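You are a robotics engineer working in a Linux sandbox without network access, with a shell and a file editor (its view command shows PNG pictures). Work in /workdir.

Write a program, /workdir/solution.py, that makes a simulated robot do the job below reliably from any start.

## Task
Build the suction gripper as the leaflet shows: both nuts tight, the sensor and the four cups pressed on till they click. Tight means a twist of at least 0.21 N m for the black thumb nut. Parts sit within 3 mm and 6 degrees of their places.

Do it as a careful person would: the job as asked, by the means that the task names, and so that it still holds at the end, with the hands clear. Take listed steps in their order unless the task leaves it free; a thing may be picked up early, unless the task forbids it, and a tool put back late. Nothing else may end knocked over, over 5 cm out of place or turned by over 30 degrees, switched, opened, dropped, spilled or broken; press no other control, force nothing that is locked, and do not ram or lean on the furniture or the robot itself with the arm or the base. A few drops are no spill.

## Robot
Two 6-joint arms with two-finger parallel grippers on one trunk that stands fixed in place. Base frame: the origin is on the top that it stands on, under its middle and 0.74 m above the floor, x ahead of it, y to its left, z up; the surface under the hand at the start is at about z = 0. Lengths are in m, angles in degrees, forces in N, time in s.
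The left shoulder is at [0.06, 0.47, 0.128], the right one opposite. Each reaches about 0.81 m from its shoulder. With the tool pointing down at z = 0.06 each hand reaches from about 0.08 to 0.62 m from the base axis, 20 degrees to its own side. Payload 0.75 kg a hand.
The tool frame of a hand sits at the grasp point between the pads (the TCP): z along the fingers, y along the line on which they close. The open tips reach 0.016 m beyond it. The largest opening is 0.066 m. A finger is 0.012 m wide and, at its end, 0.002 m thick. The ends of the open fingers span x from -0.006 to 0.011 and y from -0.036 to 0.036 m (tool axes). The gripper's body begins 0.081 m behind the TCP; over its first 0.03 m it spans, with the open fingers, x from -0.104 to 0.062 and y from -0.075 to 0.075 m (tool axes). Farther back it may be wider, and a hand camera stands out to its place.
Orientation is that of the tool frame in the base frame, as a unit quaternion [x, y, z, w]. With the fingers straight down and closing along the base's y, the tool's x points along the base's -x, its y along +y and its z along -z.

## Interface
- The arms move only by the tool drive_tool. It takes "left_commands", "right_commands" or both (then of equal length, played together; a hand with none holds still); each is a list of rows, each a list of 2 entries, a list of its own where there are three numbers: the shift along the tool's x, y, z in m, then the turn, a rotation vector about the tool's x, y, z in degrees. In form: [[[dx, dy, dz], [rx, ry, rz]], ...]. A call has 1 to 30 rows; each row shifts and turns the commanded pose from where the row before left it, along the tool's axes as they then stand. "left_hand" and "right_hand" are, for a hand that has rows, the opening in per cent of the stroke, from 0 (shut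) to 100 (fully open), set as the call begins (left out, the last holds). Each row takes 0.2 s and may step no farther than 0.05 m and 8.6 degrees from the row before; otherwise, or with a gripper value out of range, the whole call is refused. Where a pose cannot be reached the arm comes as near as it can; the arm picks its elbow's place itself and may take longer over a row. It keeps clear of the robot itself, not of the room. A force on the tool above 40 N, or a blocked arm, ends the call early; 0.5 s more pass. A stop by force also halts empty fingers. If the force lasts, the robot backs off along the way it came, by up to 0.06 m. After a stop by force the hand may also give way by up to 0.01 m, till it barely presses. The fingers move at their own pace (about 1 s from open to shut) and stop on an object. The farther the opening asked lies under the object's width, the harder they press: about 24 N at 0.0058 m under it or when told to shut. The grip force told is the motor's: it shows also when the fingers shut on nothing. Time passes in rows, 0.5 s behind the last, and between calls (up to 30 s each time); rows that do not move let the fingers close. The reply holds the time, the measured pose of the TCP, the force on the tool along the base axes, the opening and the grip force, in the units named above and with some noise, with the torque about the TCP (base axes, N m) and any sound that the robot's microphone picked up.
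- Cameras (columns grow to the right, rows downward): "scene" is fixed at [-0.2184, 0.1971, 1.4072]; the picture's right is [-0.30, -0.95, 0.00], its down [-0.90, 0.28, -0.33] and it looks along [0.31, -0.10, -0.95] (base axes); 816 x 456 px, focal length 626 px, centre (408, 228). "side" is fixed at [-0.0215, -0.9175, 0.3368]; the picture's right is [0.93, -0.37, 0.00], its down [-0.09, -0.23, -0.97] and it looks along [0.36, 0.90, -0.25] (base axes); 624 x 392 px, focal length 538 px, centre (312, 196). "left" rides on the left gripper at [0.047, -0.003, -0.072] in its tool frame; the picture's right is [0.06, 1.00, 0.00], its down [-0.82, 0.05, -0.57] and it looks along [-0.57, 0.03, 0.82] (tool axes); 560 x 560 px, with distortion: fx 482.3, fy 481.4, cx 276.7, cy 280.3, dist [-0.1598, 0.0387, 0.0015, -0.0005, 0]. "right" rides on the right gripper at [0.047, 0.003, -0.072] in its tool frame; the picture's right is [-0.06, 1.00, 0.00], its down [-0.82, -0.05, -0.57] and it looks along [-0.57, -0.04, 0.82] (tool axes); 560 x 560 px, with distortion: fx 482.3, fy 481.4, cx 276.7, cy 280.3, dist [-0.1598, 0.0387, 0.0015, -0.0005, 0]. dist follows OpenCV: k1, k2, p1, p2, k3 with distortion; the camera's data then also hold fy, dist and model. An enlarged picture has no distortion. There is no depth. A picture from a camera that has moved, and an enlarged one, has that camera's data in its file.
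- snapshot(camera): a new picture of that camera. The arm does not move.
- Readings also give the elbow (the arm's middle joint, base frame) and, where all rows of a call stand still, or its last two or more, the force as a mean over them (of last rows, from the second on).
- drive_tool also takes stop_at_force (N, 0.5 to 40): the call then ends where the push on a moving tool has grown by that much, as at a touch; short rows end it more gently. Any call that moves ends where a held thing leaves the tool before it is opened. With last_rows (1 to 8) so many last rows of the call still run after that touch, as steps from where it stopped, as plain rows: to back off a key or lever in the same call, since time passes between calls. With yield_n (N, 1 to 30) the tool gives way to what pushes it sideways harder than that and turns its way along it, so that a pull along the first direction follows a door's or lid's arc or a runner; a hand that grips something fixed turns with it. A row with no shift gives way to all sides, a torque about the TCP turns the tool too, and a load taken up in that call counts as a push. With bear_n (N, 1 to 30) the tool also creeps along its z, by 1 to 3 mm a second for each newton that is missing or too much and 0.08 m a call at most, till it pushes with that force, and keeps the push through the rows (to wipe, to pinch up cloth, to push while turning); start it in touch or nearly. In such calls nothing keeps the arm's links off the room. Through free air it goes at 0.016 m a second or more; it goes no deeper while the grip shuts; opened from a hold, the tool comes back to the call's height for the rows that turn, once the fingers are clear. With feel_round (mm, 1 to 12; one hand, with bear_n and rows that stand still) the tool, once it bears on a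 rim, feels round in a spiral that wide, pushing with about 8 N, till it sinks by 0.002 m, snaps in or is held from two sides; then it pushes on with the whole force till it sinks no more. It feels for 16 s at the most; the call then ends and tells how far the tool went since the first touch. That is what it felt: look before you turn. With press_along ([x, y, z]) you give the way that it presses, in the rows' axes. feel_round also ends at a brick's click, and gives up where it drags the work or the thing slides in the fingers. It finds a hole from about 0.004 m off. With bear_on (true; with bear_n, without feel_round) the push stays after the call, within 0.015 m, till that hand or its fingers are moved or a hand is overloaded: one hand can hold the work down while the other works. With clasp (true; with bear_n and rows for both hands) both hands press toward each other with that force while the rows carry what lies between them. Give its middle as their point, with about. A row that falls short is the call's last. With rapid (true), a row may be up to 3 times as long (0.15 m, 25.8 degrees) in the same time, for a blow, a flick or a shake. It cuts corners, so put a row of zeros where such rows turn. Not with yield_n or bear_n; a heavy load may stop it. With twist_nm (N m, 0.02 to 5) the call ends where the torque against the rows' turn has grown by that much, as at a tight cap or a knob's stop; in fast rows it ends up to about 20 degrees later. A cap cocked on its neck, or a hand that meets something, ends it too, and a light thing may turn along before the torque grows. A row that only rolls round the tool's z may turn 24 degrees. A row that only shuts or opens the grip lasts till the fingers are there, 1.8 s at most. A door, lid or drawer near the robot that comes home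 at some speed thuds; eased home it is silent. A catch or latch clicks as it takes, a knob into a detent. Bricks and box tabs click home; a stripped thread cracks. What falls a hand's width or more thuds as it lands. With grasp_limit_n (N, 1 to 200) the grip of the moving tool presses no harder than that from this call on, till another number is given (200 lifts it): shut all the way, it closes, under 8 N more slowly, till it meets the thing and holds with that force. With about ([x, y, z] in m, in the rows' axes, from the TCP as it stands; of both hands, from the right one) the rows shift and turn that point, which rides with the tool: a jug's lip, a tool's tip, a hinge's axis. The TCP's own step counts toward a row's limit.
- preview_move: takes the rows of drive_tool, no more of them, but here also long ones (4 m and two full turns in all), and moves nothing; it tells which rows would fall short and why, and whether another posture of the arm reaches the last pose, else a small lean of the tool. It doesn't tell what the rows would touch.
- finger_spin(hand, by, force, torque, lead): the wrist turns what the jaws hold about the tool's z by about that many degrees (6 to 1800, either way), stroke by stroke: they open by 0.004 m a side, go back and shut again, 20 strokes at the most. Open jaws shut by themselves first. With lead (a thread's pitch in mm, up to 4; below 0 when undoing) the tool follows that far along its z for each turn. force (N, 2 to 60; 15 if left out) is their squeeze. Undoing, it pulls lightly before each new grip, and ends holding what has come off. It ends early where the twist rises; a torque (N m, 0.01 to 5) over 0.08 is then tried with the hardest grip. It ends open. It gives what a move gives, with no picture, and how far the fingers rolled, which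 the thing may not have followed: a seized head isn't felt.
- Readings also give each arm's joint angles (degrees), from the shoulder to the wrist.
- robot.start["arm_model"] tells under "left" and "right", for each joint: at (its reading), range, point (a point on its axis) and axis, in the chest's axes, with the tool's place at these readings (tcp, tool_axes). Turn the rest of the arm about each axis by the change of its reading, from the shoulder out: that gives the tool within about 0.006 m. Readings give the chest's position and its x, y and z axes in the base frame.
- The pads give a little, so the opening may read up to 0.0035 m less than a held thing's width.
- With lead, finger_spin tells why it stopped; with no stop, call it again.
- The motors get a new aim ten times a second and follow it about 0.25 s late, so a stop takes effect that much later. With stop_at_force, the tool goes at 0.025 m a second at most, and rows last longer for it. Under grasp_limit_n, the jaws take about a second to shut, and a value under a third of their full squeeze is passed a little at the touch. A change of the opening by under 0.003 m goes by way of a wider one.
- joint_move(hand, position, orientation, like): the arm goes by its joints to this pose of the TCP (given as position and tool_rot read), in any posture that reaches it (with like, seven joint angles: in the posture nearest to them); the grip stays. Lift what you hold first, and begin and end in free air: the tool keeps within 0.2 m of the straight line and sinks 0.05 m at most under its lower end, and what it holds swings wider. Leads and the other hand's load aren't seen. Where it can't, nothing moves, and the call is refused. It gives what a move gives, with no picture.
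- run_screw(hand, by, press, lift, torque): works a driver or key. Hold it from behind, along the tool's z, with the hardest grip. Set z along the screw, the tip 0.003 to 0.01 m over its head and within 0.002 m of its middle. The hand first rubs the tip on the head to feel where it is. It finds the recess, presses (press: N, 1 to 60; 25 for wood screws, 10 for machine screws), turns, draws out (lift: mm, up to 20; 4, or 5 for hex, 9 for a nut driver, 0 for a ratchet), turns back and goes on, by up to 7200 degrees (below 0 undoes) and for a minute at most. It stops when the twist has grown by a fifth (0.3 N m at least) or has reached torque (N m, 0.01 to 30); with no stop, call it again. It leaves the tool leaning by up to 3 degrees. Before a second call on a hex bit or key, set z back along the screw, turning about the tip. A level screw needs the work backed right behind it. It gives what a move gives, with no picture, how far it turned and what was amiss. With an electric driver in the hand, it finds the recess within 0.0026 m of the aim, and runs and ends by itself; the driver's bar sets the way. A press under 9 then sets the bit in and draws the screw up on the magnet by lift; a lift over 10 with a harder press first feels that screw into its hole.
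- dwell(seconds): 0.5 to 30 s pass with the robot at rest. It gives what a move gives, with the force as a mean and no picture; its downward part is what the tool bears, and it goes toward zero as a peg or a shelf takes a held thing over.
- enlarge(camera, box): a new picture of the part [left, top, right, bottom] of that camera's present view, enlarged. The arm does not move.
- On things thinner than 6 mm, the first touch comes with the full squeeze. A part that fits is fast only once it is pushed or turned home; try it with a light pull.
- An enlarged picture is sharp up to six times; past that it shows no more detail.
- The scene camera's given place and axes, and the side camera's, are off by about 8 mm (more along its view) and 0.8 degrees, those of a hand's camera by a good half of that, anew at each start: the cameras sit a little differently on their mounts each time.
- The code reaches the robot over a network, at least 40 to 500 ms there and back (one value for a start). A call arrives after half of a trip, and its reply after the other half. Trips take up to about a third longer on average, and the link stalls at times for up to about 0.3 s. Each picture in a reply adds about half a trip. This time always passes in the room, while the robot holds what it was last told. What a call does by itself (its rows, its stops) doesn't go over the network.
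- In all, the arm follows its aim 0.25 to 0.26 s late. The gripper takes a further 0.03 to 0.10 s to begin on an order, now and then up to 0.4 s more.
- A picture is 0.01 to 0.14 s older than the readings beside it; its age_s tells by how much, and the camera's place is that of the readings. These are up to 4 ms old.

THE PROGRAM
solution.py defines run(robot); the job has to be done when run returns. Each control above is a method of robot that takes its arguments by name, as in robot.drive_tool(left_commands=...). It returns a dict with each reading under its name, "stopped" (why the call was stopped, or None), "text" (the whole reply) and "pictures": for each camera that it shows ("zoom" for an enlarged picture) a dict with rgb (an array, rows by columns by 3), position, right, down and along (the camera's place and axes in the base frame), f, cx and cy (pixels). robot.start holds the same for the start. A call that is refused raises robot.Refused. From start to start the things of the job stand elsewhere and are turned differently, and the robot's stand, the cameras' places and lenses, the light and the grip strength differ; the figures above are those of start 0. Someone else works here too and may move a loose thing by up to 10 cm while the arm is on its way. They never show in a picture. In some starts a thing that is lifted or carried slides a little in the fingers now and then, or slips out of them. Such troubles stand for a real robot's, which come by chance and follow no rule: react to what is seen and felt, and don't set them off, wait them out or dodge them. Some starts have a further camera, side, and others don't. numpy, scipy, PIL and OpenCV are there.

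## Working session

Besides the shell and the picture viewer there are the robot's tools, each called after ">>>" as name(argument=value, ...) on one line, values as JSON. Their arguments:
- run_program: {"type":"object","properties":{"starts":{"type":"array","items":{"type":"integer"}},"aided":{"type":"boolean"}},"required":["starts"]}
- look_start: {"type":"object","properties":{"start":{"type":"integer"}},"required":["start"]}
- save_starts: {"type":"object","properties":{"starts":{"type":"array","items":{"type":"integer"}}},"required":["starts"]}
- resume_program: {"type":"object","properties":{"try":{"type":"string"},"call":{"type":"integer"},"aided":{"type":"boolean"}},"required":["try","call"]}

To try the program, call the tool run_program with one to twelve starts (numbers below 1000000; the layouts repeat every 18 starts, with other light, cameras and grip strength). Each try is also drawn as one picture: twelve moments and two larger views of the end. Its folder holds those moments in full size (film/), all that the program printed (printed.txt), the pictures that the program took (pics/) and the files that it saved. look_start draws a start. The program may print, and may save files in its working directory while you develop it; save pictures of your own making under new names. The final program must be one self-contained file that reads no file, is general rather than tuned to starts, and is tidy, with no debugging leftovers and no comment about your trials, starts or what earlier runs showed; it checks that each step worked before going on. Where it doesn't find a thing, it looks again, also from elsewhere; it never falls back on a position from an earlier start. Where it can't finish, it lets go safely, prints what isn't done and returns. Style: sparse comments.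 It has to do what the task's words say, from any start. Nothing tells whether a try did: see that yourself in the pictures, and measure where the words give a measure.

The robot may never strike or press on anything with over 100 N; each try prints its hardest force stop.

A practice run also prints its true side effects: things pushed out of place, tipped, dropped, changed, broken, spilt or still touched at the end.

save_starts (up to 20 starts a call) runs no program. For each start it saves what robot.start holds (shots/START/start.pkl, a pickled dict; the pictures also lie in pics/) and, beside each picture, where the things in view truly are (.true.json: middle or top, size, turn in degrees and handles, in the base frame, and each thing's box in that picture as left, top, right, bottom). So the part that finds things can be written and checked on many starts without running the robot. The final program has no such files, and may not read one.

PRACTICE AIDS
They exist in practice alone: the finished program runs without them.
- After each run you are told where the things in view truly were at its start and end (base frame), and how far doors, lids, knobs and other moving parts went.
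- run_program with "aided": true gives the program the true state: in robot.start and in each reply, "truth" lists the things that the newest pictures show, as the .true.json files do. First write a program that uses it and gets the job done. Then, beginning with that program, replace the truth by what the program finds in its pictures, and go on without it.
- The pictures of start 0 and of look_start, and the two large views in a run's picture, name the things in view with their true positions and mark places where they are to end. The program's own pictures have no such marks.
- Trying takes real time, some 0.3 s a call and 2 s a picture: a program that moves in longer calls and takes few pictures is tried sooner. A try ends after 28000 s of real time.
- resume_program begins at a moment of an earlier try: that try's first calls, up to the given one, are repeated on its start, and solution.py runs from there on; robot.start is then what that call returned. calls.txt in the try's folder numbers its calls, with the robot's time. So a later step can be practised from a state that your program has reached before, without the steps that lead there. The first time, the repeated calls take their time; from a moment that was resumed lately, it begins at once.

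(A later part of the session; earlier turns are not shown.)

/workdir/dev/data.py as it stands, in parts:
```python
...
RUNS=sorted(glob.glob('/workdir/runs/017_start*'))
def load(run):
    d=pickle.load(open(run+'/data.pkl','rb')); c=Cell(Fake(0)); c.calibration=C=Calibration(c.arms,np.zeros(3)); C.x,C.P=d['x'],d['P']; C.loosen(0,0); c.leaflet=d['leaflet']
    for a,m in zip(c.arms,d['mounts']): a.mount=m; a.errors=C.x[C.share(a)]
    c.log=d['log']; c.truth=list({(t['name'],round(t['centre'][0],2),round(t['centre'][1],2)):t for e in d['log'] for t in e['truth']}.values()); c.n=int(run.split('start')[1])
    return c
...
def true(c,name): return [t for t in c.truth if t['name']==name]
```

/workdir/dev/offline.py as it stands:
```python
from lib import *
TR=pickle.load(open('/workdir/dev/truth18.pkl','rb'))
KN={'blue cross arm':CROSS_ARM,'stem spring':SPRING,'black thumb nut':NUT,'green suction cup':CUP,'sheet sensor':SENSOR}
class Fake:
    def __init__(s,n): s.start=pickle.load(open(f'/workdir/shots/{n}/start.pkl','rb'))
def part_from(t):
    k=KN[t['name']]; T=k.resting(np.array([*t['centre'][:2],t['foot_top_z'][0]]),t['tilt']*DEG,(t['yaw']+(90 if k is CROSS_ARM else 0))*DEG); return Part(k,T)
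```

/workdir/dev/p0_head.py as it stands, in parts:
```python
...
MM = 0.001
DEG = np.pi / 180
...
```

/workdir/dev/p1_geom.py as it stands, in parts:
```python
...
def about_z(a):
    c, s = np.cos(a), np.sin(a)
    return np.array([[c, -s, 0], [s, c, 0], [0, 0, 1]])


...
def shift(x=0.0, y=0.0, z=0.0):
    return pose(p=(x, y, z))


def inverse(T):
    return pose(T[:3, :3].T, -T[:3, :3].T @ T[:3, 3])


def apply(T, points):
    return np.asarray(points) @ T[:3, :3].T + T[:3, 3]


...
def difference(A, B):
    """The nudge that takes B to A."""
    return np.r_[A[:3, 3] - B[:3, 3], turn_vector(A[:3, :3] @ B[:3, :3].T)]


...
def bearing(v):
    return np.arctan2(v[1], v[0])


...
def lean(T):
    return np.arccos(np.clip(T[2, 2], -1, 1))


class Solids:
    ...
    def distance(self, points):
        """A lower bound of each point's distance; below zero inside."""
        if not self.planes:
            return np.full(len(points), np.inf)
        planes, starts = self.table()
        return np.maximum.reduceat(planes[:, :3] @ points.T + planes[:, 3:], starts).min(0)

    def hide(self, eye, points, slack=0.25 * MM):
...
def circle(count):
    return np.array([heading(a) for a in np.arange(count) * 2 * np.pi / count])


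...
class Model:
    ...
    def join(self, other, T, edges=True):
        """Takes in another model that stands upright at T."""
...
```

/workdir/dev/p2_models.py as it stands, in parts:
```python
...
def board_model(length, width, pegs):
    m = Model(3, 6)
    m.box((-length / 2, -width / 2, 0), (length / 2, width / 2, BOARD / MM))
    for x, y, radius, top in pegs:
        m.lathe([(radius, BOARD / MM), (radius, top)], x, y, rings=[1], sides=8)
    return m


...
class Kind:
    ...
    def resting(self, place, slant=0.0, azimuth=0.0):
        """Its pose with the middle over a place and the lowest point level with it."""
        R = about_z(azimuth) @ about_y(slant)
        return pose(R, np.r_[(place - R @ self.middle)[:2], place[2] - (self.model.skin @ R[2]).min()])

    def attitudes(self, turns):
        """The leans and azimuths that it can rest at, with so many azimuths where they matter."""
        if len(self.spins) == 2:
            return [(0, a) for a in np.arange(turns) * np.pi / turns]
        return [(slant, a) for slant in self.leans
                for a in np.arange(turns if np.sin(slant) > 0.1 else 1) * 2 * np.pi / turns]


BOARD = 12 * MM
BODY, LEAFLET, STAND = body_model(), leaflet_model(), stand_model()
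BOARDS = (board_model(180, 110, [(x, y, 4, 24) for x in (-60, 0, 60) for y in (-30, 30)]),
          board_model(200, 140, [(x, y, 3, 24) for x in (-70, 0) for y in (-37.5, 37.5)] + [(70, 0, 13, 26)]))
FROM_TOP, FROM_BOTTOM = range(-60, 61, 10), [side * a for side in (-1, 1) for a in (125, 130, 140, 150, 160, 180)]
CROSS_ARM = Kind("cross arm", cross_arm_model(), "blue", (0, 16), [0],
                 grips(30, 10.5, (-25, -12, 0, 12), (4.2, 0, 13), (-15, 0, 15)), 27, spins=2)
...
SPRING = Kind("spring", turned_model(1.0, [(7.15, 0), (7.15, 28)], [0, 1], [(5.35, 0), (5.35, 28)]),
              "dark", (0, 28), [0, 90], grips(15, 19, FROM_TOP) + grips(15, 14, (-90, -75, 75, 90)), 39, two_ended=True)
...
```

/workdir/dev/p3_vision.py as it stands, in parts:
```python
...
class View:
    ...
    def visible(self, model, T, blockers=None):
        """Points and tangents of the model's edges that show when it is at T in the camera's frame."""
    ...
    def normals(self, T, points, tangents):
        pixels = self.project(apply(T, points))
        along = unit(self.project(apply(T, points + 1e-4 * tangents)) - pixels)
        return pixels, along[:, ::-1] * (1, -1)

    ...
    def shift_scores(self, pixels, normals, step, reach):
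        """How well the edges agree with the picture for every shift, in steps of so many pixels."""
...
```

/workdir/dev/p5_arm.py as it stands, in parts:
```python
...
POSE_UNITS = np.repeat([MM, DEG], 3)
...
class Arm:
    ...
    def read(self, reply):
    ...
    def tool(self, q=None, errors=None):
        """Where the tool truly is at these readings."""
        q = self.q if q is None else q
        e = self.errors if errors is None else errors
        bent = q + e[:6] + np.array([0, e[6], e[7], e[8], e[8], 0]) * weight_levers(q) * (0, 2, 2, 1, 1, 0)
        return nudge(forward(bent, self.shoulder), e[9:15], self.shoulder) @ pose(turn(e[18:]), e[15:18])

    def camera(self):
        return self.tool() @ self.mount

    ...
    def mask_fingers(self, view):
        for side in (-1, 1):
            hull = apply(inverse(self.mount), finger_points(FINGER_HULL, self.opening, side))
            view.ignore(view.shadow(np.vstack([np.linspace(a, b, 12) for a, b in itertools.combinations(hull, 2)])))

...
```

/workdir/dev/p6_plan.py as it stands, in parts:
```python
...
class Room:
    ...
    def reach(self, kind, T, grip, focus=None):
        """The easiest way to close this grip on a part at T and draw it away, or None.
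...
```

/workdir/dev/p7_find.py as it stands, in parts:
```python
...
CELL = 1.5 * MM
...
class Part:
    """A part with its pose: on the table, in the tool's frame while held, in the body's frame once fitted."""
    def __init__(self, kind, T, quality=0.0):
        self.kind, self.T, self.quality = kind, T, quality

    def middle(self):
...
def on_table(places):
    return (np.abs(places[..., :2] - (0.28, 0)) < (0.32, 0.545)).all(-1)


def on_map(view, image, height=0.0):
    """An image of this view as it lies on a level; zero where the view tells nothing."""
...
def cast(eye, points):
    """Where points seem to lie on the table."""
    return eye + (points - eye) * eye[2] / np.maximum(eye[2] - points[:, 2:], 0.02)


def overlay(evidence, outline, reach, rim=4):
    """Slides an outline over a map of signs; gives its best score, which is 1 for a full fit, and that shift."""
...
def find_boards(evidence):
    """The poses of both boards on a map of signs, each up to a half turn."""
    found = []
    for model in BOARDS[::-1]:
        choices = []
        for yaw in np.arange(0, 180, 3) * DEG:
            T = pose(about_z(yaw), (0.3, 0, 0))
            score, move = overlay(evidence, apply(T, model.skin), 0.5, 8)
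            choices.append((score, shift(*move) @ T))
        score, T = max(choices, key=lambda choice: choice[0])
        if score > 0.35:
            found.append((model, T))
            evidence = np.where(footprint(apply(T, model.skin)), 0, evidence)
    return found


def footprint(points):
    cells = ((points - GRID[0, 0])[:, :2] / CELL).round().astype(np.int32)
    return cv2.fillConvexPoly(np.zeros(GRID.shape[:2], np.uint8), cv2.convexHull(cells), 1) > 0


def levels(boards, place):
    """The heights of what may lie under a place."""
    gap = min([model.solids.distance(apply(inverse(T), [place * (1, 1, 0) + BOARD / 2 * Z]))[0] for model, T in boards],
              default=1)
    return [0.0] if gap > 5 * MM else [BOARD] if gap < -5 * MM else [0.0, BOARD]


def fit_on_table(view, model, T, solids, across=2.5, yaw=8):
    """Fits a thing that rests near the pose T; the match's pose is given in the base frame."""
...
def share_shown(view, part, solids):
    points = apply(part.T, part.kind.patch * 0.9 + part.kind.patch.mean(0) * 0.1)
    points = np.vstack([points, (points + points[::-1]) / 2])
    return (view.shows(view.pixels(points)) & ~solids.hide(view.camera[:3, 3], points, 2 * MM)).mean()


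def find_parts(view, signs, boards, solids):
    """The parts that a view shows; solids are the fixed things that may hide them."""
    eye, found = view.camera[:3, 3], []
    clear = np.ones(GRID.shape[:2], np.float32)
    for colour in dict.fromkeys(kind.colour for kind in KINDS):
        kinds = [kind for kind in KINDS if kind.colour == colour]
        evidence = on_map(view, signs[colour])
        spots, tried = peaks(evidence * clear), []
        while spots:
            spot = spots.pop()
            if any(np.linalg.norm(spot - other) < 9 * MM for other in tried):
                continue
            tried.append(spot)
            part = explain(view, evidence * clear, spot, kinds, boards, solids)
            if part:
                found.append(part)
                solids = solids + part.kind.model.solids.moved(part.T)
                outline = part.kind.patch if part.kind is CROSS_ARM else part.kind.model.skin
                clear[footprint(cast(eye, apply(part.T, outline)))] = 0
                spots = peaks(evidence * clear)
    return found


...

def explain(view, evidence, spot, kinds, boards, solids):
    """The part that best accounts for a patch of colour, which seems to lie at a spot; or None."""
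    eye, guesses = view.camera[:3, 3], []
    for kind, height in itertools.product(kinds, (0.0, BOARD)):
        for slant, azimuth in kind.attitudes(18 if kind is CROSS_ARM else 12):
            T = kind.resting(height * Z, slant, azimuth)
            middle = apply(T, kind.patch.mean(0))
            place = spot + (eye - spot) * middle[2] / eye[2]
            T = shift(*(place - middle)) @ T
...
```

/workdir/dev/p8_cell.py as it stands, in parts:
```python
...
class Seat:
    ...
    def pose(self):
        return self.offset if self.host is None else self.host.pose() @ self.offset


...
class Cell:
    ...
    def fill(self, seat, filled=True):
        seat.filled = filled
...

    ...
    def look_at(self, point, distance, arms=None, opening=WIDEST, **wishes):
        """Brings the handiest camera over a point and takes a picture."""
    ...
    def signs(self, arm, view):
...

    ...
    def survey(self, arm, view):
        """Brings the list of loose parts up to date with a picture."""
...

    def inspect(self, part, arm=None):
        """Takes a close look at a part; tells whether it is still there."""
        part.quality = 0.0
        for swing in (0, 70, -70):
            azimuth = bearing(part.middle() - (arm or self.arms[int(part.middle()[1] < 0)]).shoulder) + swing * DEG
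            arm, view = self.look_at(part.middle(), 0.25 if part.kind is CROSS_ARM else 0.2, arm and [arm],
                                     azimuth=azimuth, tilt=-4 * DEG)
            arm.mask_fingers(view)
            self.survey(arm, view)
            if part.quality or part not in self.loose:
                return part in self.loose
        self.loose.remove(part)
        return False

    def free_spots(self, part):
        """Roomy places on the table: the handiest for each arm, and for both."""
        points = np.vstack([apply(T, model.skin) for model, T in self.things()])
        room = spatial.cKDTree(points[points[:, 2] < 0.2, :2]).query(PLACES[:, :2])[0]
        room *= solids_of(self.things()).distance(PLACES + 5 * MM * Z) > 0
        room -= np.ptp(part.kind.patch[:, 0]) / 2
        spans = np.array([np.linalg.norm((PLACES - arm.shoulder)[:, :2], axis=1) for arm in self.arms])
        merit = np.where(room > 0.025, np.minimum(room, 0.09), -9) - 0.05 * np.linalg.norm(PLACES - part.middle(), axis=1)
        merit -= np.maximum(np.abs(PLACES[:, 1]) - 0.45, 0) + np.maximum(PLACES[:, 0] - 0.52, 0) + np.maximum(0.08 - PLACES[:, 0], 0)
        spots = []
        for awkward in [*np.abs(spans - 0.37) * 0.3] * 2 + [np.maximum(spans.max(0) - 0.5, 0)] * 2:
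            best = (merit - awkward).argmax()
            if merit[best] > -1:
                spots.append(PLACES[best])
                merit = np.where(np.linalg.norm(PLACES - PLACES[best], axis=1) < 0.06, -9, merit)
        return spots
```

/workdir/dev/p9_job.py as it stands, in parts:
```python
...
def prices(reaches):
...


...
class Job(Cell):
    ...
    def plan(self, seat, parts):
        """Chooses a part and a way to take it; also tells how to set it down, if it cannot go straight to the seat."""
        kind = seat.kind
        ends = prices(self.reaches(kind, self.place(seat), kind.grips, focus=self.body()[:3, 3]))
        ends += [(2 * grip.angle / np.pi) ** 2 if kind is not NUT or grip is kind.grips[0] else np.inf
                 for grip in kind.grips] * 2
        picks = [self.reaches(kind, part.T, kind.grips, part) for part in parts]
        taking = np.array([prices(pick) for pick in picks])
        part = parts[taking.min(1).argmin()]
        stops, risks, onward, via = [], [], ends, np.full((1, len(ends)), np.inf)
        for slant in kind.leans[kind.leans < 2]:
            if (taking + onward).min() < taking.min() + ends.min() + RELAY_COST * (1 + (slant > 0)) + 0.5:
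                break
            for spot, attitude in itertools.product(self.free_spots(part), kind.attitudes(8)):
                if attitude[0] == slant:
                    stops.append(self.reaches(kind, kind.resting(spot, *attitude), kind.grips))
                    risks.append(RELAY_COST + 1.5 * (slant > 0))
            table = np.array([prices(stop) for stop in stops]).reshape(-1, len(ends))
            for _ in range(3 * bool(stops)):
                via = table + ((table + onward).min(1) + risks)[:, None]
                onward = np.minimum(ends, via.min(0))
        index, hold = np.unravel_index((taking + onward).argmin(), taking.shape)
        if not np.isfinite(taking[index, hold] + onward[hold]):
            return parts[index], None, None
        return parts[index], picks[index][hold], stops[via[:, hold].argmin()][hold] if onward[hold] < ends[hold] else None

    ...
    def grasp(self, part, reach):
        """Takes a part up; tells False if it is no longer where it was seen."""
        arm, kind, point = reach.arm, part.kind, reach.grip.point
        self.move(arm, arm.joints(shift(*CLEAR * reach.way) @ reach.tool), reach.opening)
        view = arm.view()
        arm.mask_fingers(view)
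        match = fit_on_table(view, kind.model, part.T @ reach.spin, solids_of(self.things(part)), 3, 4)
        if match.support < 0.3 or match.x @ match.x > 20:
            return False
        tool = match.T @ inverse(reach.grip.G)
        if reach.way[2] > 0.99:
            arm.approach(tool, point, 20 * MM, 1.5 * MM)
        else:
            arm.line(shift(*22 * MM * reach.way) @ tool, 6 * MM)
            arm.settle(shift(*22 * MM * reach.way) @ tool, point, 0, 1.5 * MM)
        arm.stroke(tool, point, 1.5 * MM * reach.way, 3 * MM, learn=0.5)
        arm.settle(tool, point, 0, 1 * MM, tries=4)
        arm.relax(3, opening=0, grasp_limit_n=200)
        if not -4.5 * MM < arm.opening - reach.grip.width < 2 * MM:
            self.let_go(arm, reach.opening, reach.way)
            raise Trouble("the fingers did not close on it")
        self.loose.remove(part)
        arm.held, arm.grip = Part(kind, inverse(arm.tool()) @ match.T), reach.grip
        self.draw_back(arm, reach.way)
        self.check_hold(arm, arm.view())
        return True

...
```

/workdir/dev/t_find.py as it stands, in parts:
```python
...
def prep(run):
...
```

View /workdir/pics/a.png

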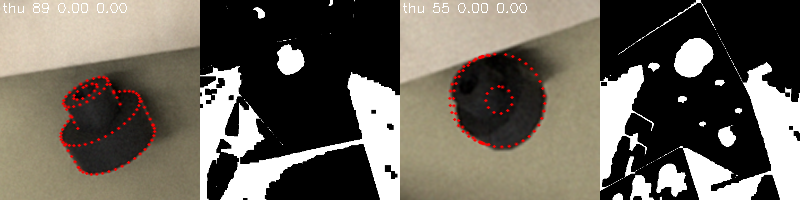

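```bash
cd /workdir/dev; python3 - <<'E'
s=open('p7_find.py').read()
a=s.index('def explain(')
s=s[:a]+'''def guesses(view, evidence, spot, kinds, boards, solids):
    """Resting poses that would put a part's colour at a spot of the map, the likeliest first."""
    eye, found = view.camera[:3, 3], []
    for kind, height in itertools.product(kinds, (0.0, BOARD)):
        for slant, azimuth in kind.attitudes(18 if kind is CROSS_ARM else 12):
            T = kind.resting(height * Z, slant, azimuth)
            middle = apply(T, kind.patch.mean(0))
            place = spot + (eye - spot) * middle[2] / eye[2]
            T = shift(*(place - middle)) @ T
            if on_table(place) and height in levels(boards, apply(T, kind.middle)) and not solids.hide(eye, place[None])[0]:
                score, move = overlay(evidence, cast(eye, apply(T, kind.patch)), 0.45 * np.ptp(kind.patch[:, 0]))
                found.append((score, kind, slant, shift(*move * (1 - place[2] / eye[2])) @ T))
    least = max([0.33] + [guess[0] - 0.3 for guess in found])
    ranked = []
    for score, kind, slant, T in found:
        edges = view.visible(kind.model, inverse(view.camera) @ T) if score > least else [[]]
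        if len(edges[0]) > 12:
            agreement = view.shift_scores(*view.normals(inverse(view.camera) @ T, *edges), 2, 2.2 / eye[2]).max()
            ranked.append((0.5 * score + agreement + 0.05 * (slant == 0), kind, slant, T))
    return [guess[1:] for guess in sorted(ranked, key=lambda guess: -guess[0])]


def explain(view, evidence, spot, kinds, boards, solids):
    """The part that best accounts for a patch of colour, which seems to lie at a spot; or None."""
    eye, best, least, tries = view.camera[:3, 3], None, 0.62, collections.Counter()
    for kind, slant, T in guesses(view, evidence, spot, kinds, boards, solids):
        tries[kind, slant] += 1
        if tries[kind, slant] <= 2 + (slant > 0) and not (least > 1.02 and slant > 0):
            match = fit_on_table(view, kind.model, T, solids)
            score = overlay(evidence, cast(eye, apply(match.T, kind.patch)), CELL)[0]
            merit = match.score + 0.5 * score + 0.06 * (slant == 0)
            inside = solids.distance(apply(match.T, kind.model.skin)).min() < -5 * MM
            if merit > least and match.support > 0.3 and score > 0.33 and not inside:
                sight = eye - apply(match.T, kind.middle)
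                best, least = Part(kind, match.T, score * sight[2] ** 2 / np.linalg.norm(sight) ** 3), merit
                best.debug = merit, score, match
    if best and share_shown(view, best, solids) > (0.4 if best.kind is CROSS_ARM else 0.8):
        return best
    return None
'''
s=s.replace('''        evidence = on_map(view, signs[colour])
        spots,''','''        evidence = on_map(view, signs[colour])
        for model, T in boards:
            if model is CUP_BOARD and colour == "dark":
                evidence[footprint(cast(eye, apply(T, HOLDER)))] = 0
        spots,''')
s=s.replace("self.kind, self.T, self.quality = kind, T, quality","self.kind, self.T, self.quality = kind, T, quality\n        self.failures = 0")
s=s.replace("for model in BOARDS[::-1]:","for model in (CUP_BOARD, SPRING_BOARD):")
open('p7_find.py','w').write(s)
s=open('p2_models.py').read()
s=s.replace('''BOARDS = (board_model(180, 110, [(x, y, 4, 24) for x in (-60, 0, 60) for y in (-30, 30)]),
          board_model(200, 140, [(x, y, 3, 24) for x in (-70, 0) for y in (-37.5, 37.5)] + [(70, 0, 13, 26)]))''','''SPRING_BOARD = board_model(180, 110, [(x, y, 4, 24) for x in (-60, 0, 60) for y in (-30, 30)])
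CUP_BOARD = board_model(200, 140, [(x, y, 3, 24) for x in (-70, 0) for y in (-37.5, 37.5)] + [(70, 0, 13, 26)])
HOLDER = np.vstack([15 * circle(12) + (70, 0, z) for z in (12, 26)]) * MM''')
open('p2_models.py','w').write(s)
open('offline.py','a').write("BOARDS=(SPRING_BOARD,CUP_BOARD)\n")
s=open('p8_cell.py').read()
a=s.index('    def inspect('); b=s.index('    def free_spots')
s=s[:a]+'''    def inspect(self, part, arm=None):
        """Takes a close look at a part, or two that agree if it does not stand; tells whether it is still there."""
        axes = []
        for swing in (0, 70, -70, 140):
            part.quality = 0.0
            azimuth = bearing(part.middle() - (arm or self.arms[int(part.middle()[1] < 0)]).shoulder) + swing * DEG
            arm, view = self.look_at(part.middle(), 0.25 if part.kind is CROSS_ARM else 0.2, arm and [arm],
                                     azimuth=azimuth, tilt=(-4 + 10 * len(axes)) * DEG)
            arm.mask_fingers(view)
            self.survey(arm, view)
            if part not in self.loose:
                return False
            if part.quality:
                axis = part.T[:3, 2]
                if axis[2] > 0.97 or any((abs if part.kind is SPRING else float)(axis @ other) > 0.97 for other in axes):
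                    return True
                axes.append(axis)
        if not part.quality:
            self.loose.remove(part)
        return part in self.loose

'''+s[b:]
open('p8_cell.py','w').write(s)
s=open('p9_job.py').read()
s=s.replace("taking = np.array([prices(pick) for pick in picks])","taking = np.array([prices(pick) + 2 * part.failures for part, pick in zip(parts, picks)])")
s=s.replace('''        arm, kind, point = reach.arm, part.kind, reach.grip.point
        self.move(''','''        arm, kind, point = reach.arm, part.kind, reach.grip.point
        part.failures += 1
        self.move(''')
open('p9_job.py','w').write(s)
E
cat > d_log.py <<'E'


import pickle, glob, time, traceback, sys, io
np.set_printoptions(suppress=True, linewidth=200, precision=1)
D=dict(clock=0.0,calls=0,depth=0,T=None,views=[],truth=[],stats=collections.Counter())
LOG=open('log.txt','w')
def say(*a): print(f"{D['clock']:6.1f}"+' '*(1+D['depth']),*a,file=LOG,flush=True)
def show(x):
    if isinstance(x,Part): return f"{x.kind.name}@{(x.middle()/MM).round()} lean {lean(x.T)/DEG:.0f}"
    if isinstance(x,Seat): return f"seat:{x.kind.name}{(x.pose()[:2,3]/MM).round()}"
    if isinstance(x,Reach): return f"<{x.arm.name} grip {x.grip.angle/DEG:.0f} cost {x.cost:.1f} tilt {180-lean(x.tool)/DEG:.0f} at {(x.tool[:3,3]/MM).round()} lean {lean(x.tool@x.grip.G)/DEG:.0f} way {x.way[2]:.1f}>"
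    if isinstance(x,Arm): return x.name
    if isinstance(x,Kind): return x.name
    if isinstance(x,Match): return f"M({x.support:.2f},{x.count},{x.x@x.x:.0f},{getattr(x,'good','')})"
    if isinstance(x,(tuple,list)): return '('+', '.join(map(show,x))+')' if len(x)<5 else '[..]'
    if isinstance(x,np.ndarray): return str((x[:3,3] if x.ndim==2 else x)/MM)
    if isinstance(x,View): return 'view'
    return str(x)
def traced(cls,name,before=True,after=None):
    f=getattr(cls,name)
    def g(self,*a,**k):
        if before: say(name,*map(show,a))
        D['depth']+=1; t=time.process_time()
        try: r=f(self,*a,**k)
        except Exception as e:
            if not getattr(e,'said',0):
                e.said=1; say('!!',name,repr(e),[f'{x.name}:{x.lineno}' for x in traceback.extract_tb(e.__traceback__) if x.name!='g'][-3:])
                if not(name=='look_at'): D['stats'][str(e)[:30]]+=1
            raise
        finally: D['depth']-=1
        if after: after(self,r,*a,**k)
        elif r is not None: say('=',name,show(r),f'{time.process_time()-t:.0f}s')
        return r
    setattr(cls,name,g)
for n in 'fetch plan inspect grasp put set_aside fit review screw_down push_home recover search make_room find_body set_up finish'.split(): traced(Job,n)
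traced(Job,'explore',after=lambda s,r:(say('loose',*map(show,sorted(s.loose,key=lambda p:p.kind.name))),say('boards',[(T[:2,3]/MM,round(bearing(T[:3,0])/DEG)) for m,T in s.boards]),D['stats'].update({'found%d'%len(s.loose):1})))
traced(Job,'look_at',False,lambda *a,**k:0); traced(Job,'travel',False,lambda *a,**k:0)
traced(Job,'sight',False,lambda s,r,*a:D.update(T=r if r is not None else D['T']))
traced(Job,'let_go',False,lambda s,r,*a:D.update(T=None))
traced(Job,'measure',False,lambda s,r,seat,*a:say('measure',None if r is None else difference(r,seat.pose())/POSE_UNITS))
traced(Job,'centre_on',False,lambda s,r,arm,T,p,h:say('nut',r[:3,3]/MM,'off',(apply(arm.tool(),p)-r[:3,3])/MM))
traced(Job,'grasp',False,lambda s,r,p,reach:r and say('held',round(reach.arm.opening/MM,1),difference(reach.arm.held.T,reach.grip.G)/POSE_UNITS))
traced(Calibration,'observe',False,lambda s,r,*a:say('observe',show(r)))
def foot(name):
    def after(a,r,*x,**k):
        if D['T'] is not None and a.held:
            W=a.tool()@a.held.T; f=min((W[:3,3],apply(W,a.held.kind.height*Z)),key=lambda p:p[2])
            say(name,(f-D['T'][:3,3])/MM-a.held.kind.travel/MM*Z,f'lean {min(lean(W),np.pi-lean(W))/DEG:.1f}',x[0] if name=='press' else '')
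            if name=='feel_round': D['stats']['feel '+a.held.kind.name]+=1
    return after
for n in('stroke','settle','feel_round','press'): traced(Arm,n,False,foot(n))
_see=Arm.see_held
def see_held(a,v):
    T=a.held.T; r=_see(a,v); say('in hand',r,show(D['match']),difference(a.held.T,T)/POSE_UNITS); return r
Arm.see_held=see_held
_locate=locate
def locate(*a):
    D['match']=m=_locate(*a); return m
_view=Arm.view
def view(a):
    v=_view(a); D['views'].append(dict(call=D['calls'],clock=D['clock'],arm=a.name,q=a.q,opening=a.opening,camera=v.camera,mount=a.mount,held=a.held and (a.held.kind.name,a.held.T),truth=D['truth'])); return v
Arm.view=view
class Spy:
    def __init__(s,r): s.r=r; s.start=r.start; s.Refused=r.Refused
    def __getattr__(s,k):
        def f(**a):
            r=getattr(s.r,k)(**a); D['calls']+=1; D['clock']=r.get('clock',D['clock']); D['truth']=r.get('truth',[])
            if r.get('heard'): say('heard',r['heard'])
            if r.get('stopped'): say('stopped',r['stopped'][:70], 'twist_nm' in a and (r['left_torque'][2],r['right_torque'][2]) or '')
            if k=='drive_tool' and len(a)==1 and len(list(a.values())[0])==3 and abs(list(a.values())[0][0][1][2]-1.2)<1e-3: say('twist',r[list(a)[0][:-9]+'_torque'][2])
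            return r
        return f
class Saver(pickle.Pickler):
    def persistent_id(s,o):
        if isinstance(o,Spy): return 'robot'
        if isinstance(o,(type,Model,Kind)):
            for k,v in globals().items():
                if v is o: return k
class Loader(pickle.Unpickler):
    def persistent_load(s,k): return D['robot'] if k=='robot' else globals()[k]
_complete=Job.complete
def complete(s,seat):
    s.robot.dwell(seconds=0.5); Saver(open(f"state_{D['clock']:.2f}.pkl",'wb')).dump((s.__dict__,D['calls'])); say('=====',show(seat),'call',D['calls']); _complete(s,seat)
Job.complete=complete
_run=run
def run(robot):
    D['robot']=spy=Spy(robot); t=time.process_time()
    if robot.start['clock']>1:
        state,D['calls']=Loader(open(sorted(glob.glob(f"/workdir/runs/*/state_{robot.start['clock']:.2f}.pkl"))[-1],'rb')).load()
        Job.set_up=Job.explore=lambda s:0; Job.__init__=lambda s,r:s.__dict__.update(state)
    try: _run(spy)
    except Exception: say(traceback.format_exc()); print('CRASH',traceback.format_exc()[-300:])
    finally: pickle.dump(D['views'],open('views.pkl','wb')); print(dict(D['stats']),f'cpu {time.process_time()-t:.0f}')
E
./build.sh d_log.py; cat > t_plan.py <<'E'
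from t_find import *
for run in RUNS[:3]:
    c=prep(run); j=Job(Fake(0)); j.arms,j.calibration,j.leaflet=c.arms,c.calibration,c.leaflet
    j.boards=[(m,pose(about_z((true(c,n)[0]['yaw']+90)*DEG),np.r_[true(c,n)[0]['centre'][:2],0]+c.off)) for m,n in zip(BOARDS,('spring board','cup board'))]
    j.loose=[part_from(t) for t in c.truth if t['name'] in KN]
    sh=lambda x:x and f"<{x.arm.name} {x.grip.angle/DEG:.0f} c{x.cost:.1f} tilt {180-lean(x.tool)/DEG:.0f} {(x.tool[:2,3]/MM).round()} lean {lean(x.tool@x.grip.G)/DEG:.0f}>"
    print('==',c.n,len(j.loose))
    for step in j.steps:
        while not all(s.done for s in step):
            stock=[p.middle() for p in j.loose if p.kind is step[0].kind]
            seat=max((s for s in step if not s.done),key=lambda s:np.linalg.norm(j.place(s)[:3,3]-np.mean(stock,0)))
            for _ in range(4):
                t0=time.time(); part,pick,drop=j.plan(seat,[p for p in j.loose if p.kind is seat.kind]); print(seat.kind.name,sh(pick),'->',sh(drop),f'{time.time()-t0:.1f}s',flush=True)
                if not drop: break
                part.T=drop.tool@drop.grip.G
            j.loose.remove(part); j.fill(seat); seat.done=True
E
python3 t_plan.py
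```

```text
== 19 13
cross arm <left -25 c0.1 tilt 25 [117. 178.] lean 0> -> <left -25 c0.8 tilt 25 [  82. -143.] lean 0> 10.0s
cross arm <right 0 c0.1 tilt 0 [  78. -147.] lean 0> -> None 0.6s
cross arm <left 0 c0.1 tilt 0 [259. 177.] lean 0> -> None 0.5s
thumb nut <left 10 c0.1 tilt 10 [479. 338.] lean 0> -> <left 10 c0.1 tilt 10 [148.  24.] lean 0> 8.4s
thumb nut <right 0 c0.2 tilt 0 [151.  25.] lean 0> -> None 3.4s
thumb nut <left 0 c1.5 tilt 0 [230. 423.] lean 0> -> None 2.3s
sensor <right -10 c0.2 tilt 10 [ 221. -321.] lean 0> -> None 1.5s
spring <right 40 c1.4 tilt 40 [441. 122.] lean 0> -> None 3.0s
spring <left 10 c0.1 tilt 10 [454. 231.] lean 0> -> None 2.4s
spring <left -30 c0.3 tilt 30 [351. 369.] lean 0> -> None 2.2s
spring <left 60 c1.5 tilt 30 [244. 393.] lean 90> -> None 1.0s
cup <right -20 c0.1 tilt 20 [ 212. -214.] lean 0> -> None 2.5s
cup <right -10 c0.3 tilt 10 [ 169. -285.] lean 0> -> None 1.6s
cup <right -10 c0.3 tilt 10 [ 242. -378.] lean 0> -> None 1.6s
cup <right 130 c0.4 tilt 50 [ 392. -418.] lean 180> -> <right 130 c1.2 tilt 57 [ 500. -471.] lean 73> 19.0s
cup <right 30 c0.5 tilt 43 [ 500. -423.] lean 73> -> None 0.9s
== 20 13
cross arm <left -25 c0.2 tilt 25 [275. 198.] lean 0> -> None 0.7s
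cross arm <left 12 c0.2 tilt 12 [288. 137.] lean 0> -> None 0.6s
thumb nut <left -10 c0.3 tilt 3 [290. 353.] lean 7> -> <left -10 c0.1 tilt 10 [131.  23.] lean 0> 6.7s
thumb nut <right 0 c0.2 tilt 0 [125.  25.] lean 0> -> None 2.8s
thumb nut <left -75 c2.1 tilt 15 [432. 288.] lean 90> -> <left -75 c0.1 tilt 19 [281. 175.] lean 56> 29.4s
thumb nut <left 0 c2.3 tilt 56 [267. 175.] lean 56> -> None 1.2s
sensor <right -20 c0.2 tilt 20 [ 144. -291.] lean 0> -> None 1.3s
spring <right 20 c0.5 tilt 20 [156. 146.] lean 0> -> None 3.7s
spring <left -20 c0.3 tilt 20 [168. 309.] lean 0> -> None 2.8s
spring <left -30 c0.2 tilt 30 [179. 343.] lean 0> -> None 1.6s
spring <left 60 c1.2 tilt 30 [375. 395.] lean 90> -> None 1.0s
cup <right -10 c0.0 tilt 10 [ 142. -139.] lean 0> -> None 3.2s
cup <right -30 c0.1 tilt 30 [ 279. -386.] lean 0> -> None 2.1s
cup <right 0 c0.0 tilt 0 [ 397. -281.] lean 0> -> None 2.0s
cup <right 10 c0.1 tilt 10 [ 350. -187.] lean 0> -> None 1.4s
== 21 13
cross arm <left 0 c0.1 tilt 0 [324. 205.] lean 0> -> None 0.9s
cross arm <left 12 c0.4 tilt 12 [413.  14.] lean 0> -> None 0.6s
thumb nut <left 0 c0.5 tilt 0 [185. 267.] lean 0> -> None 1.9s
thumb nut <left -130 c0.9 tilt 50 [434. 224.] lean 180> -> <left -130 c0.4 tilt 40 [ 66. 150.] lean 90> 30.8s
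thumb nut <left -60 c0.3 tilt 30 [ 81. 150.] lean 90> -> <left -60 c0.2 tilt 4 [323. 173.] lean 56> 34.6s
thumb nut <left 0 c1.6 tilt 56 [331. 181.] lean 56> -> None 1.3s
sensor <right -10 c0.1 tilt 10 [ 188. -235.] lean 0> -> None 1.6s
spring <left -10 c0.0 tilt 10 [437. 426.] lean 0> -> None 4.1s
spring <left 0 c0.2 tilt 0 [181. 191.] lean 0> -> None 3.2s
spring <left -10 c0.1 tilt 10 [295. 313.] lean 0> -> None 1.6s
spring <left -10 c0.2 tilt 10 [286. 427.] lean 0> -> None 1.1s
cup <right -30 c0.1 tilt 30 [ 343. -392.] lean 0> -> None 2.1s
cup <right 0 c0.1 tilt 0 [ 476. -320.] lean 0> -> None 2.1s
cup <right -30 c0.1 tilt 30 [ 234. -340.] lean 0> -> None 1.3s
cup <right 130 c1.1 tilt 50 [ 379. -167.] lean 180> -> <right 130 c1.3 tilt 57 [  54. -150.] lean 73> 19.7s
cup <right 30 c0.4 tilt 43 [ 102. -150.] lean 73> -> None 0.9s
```

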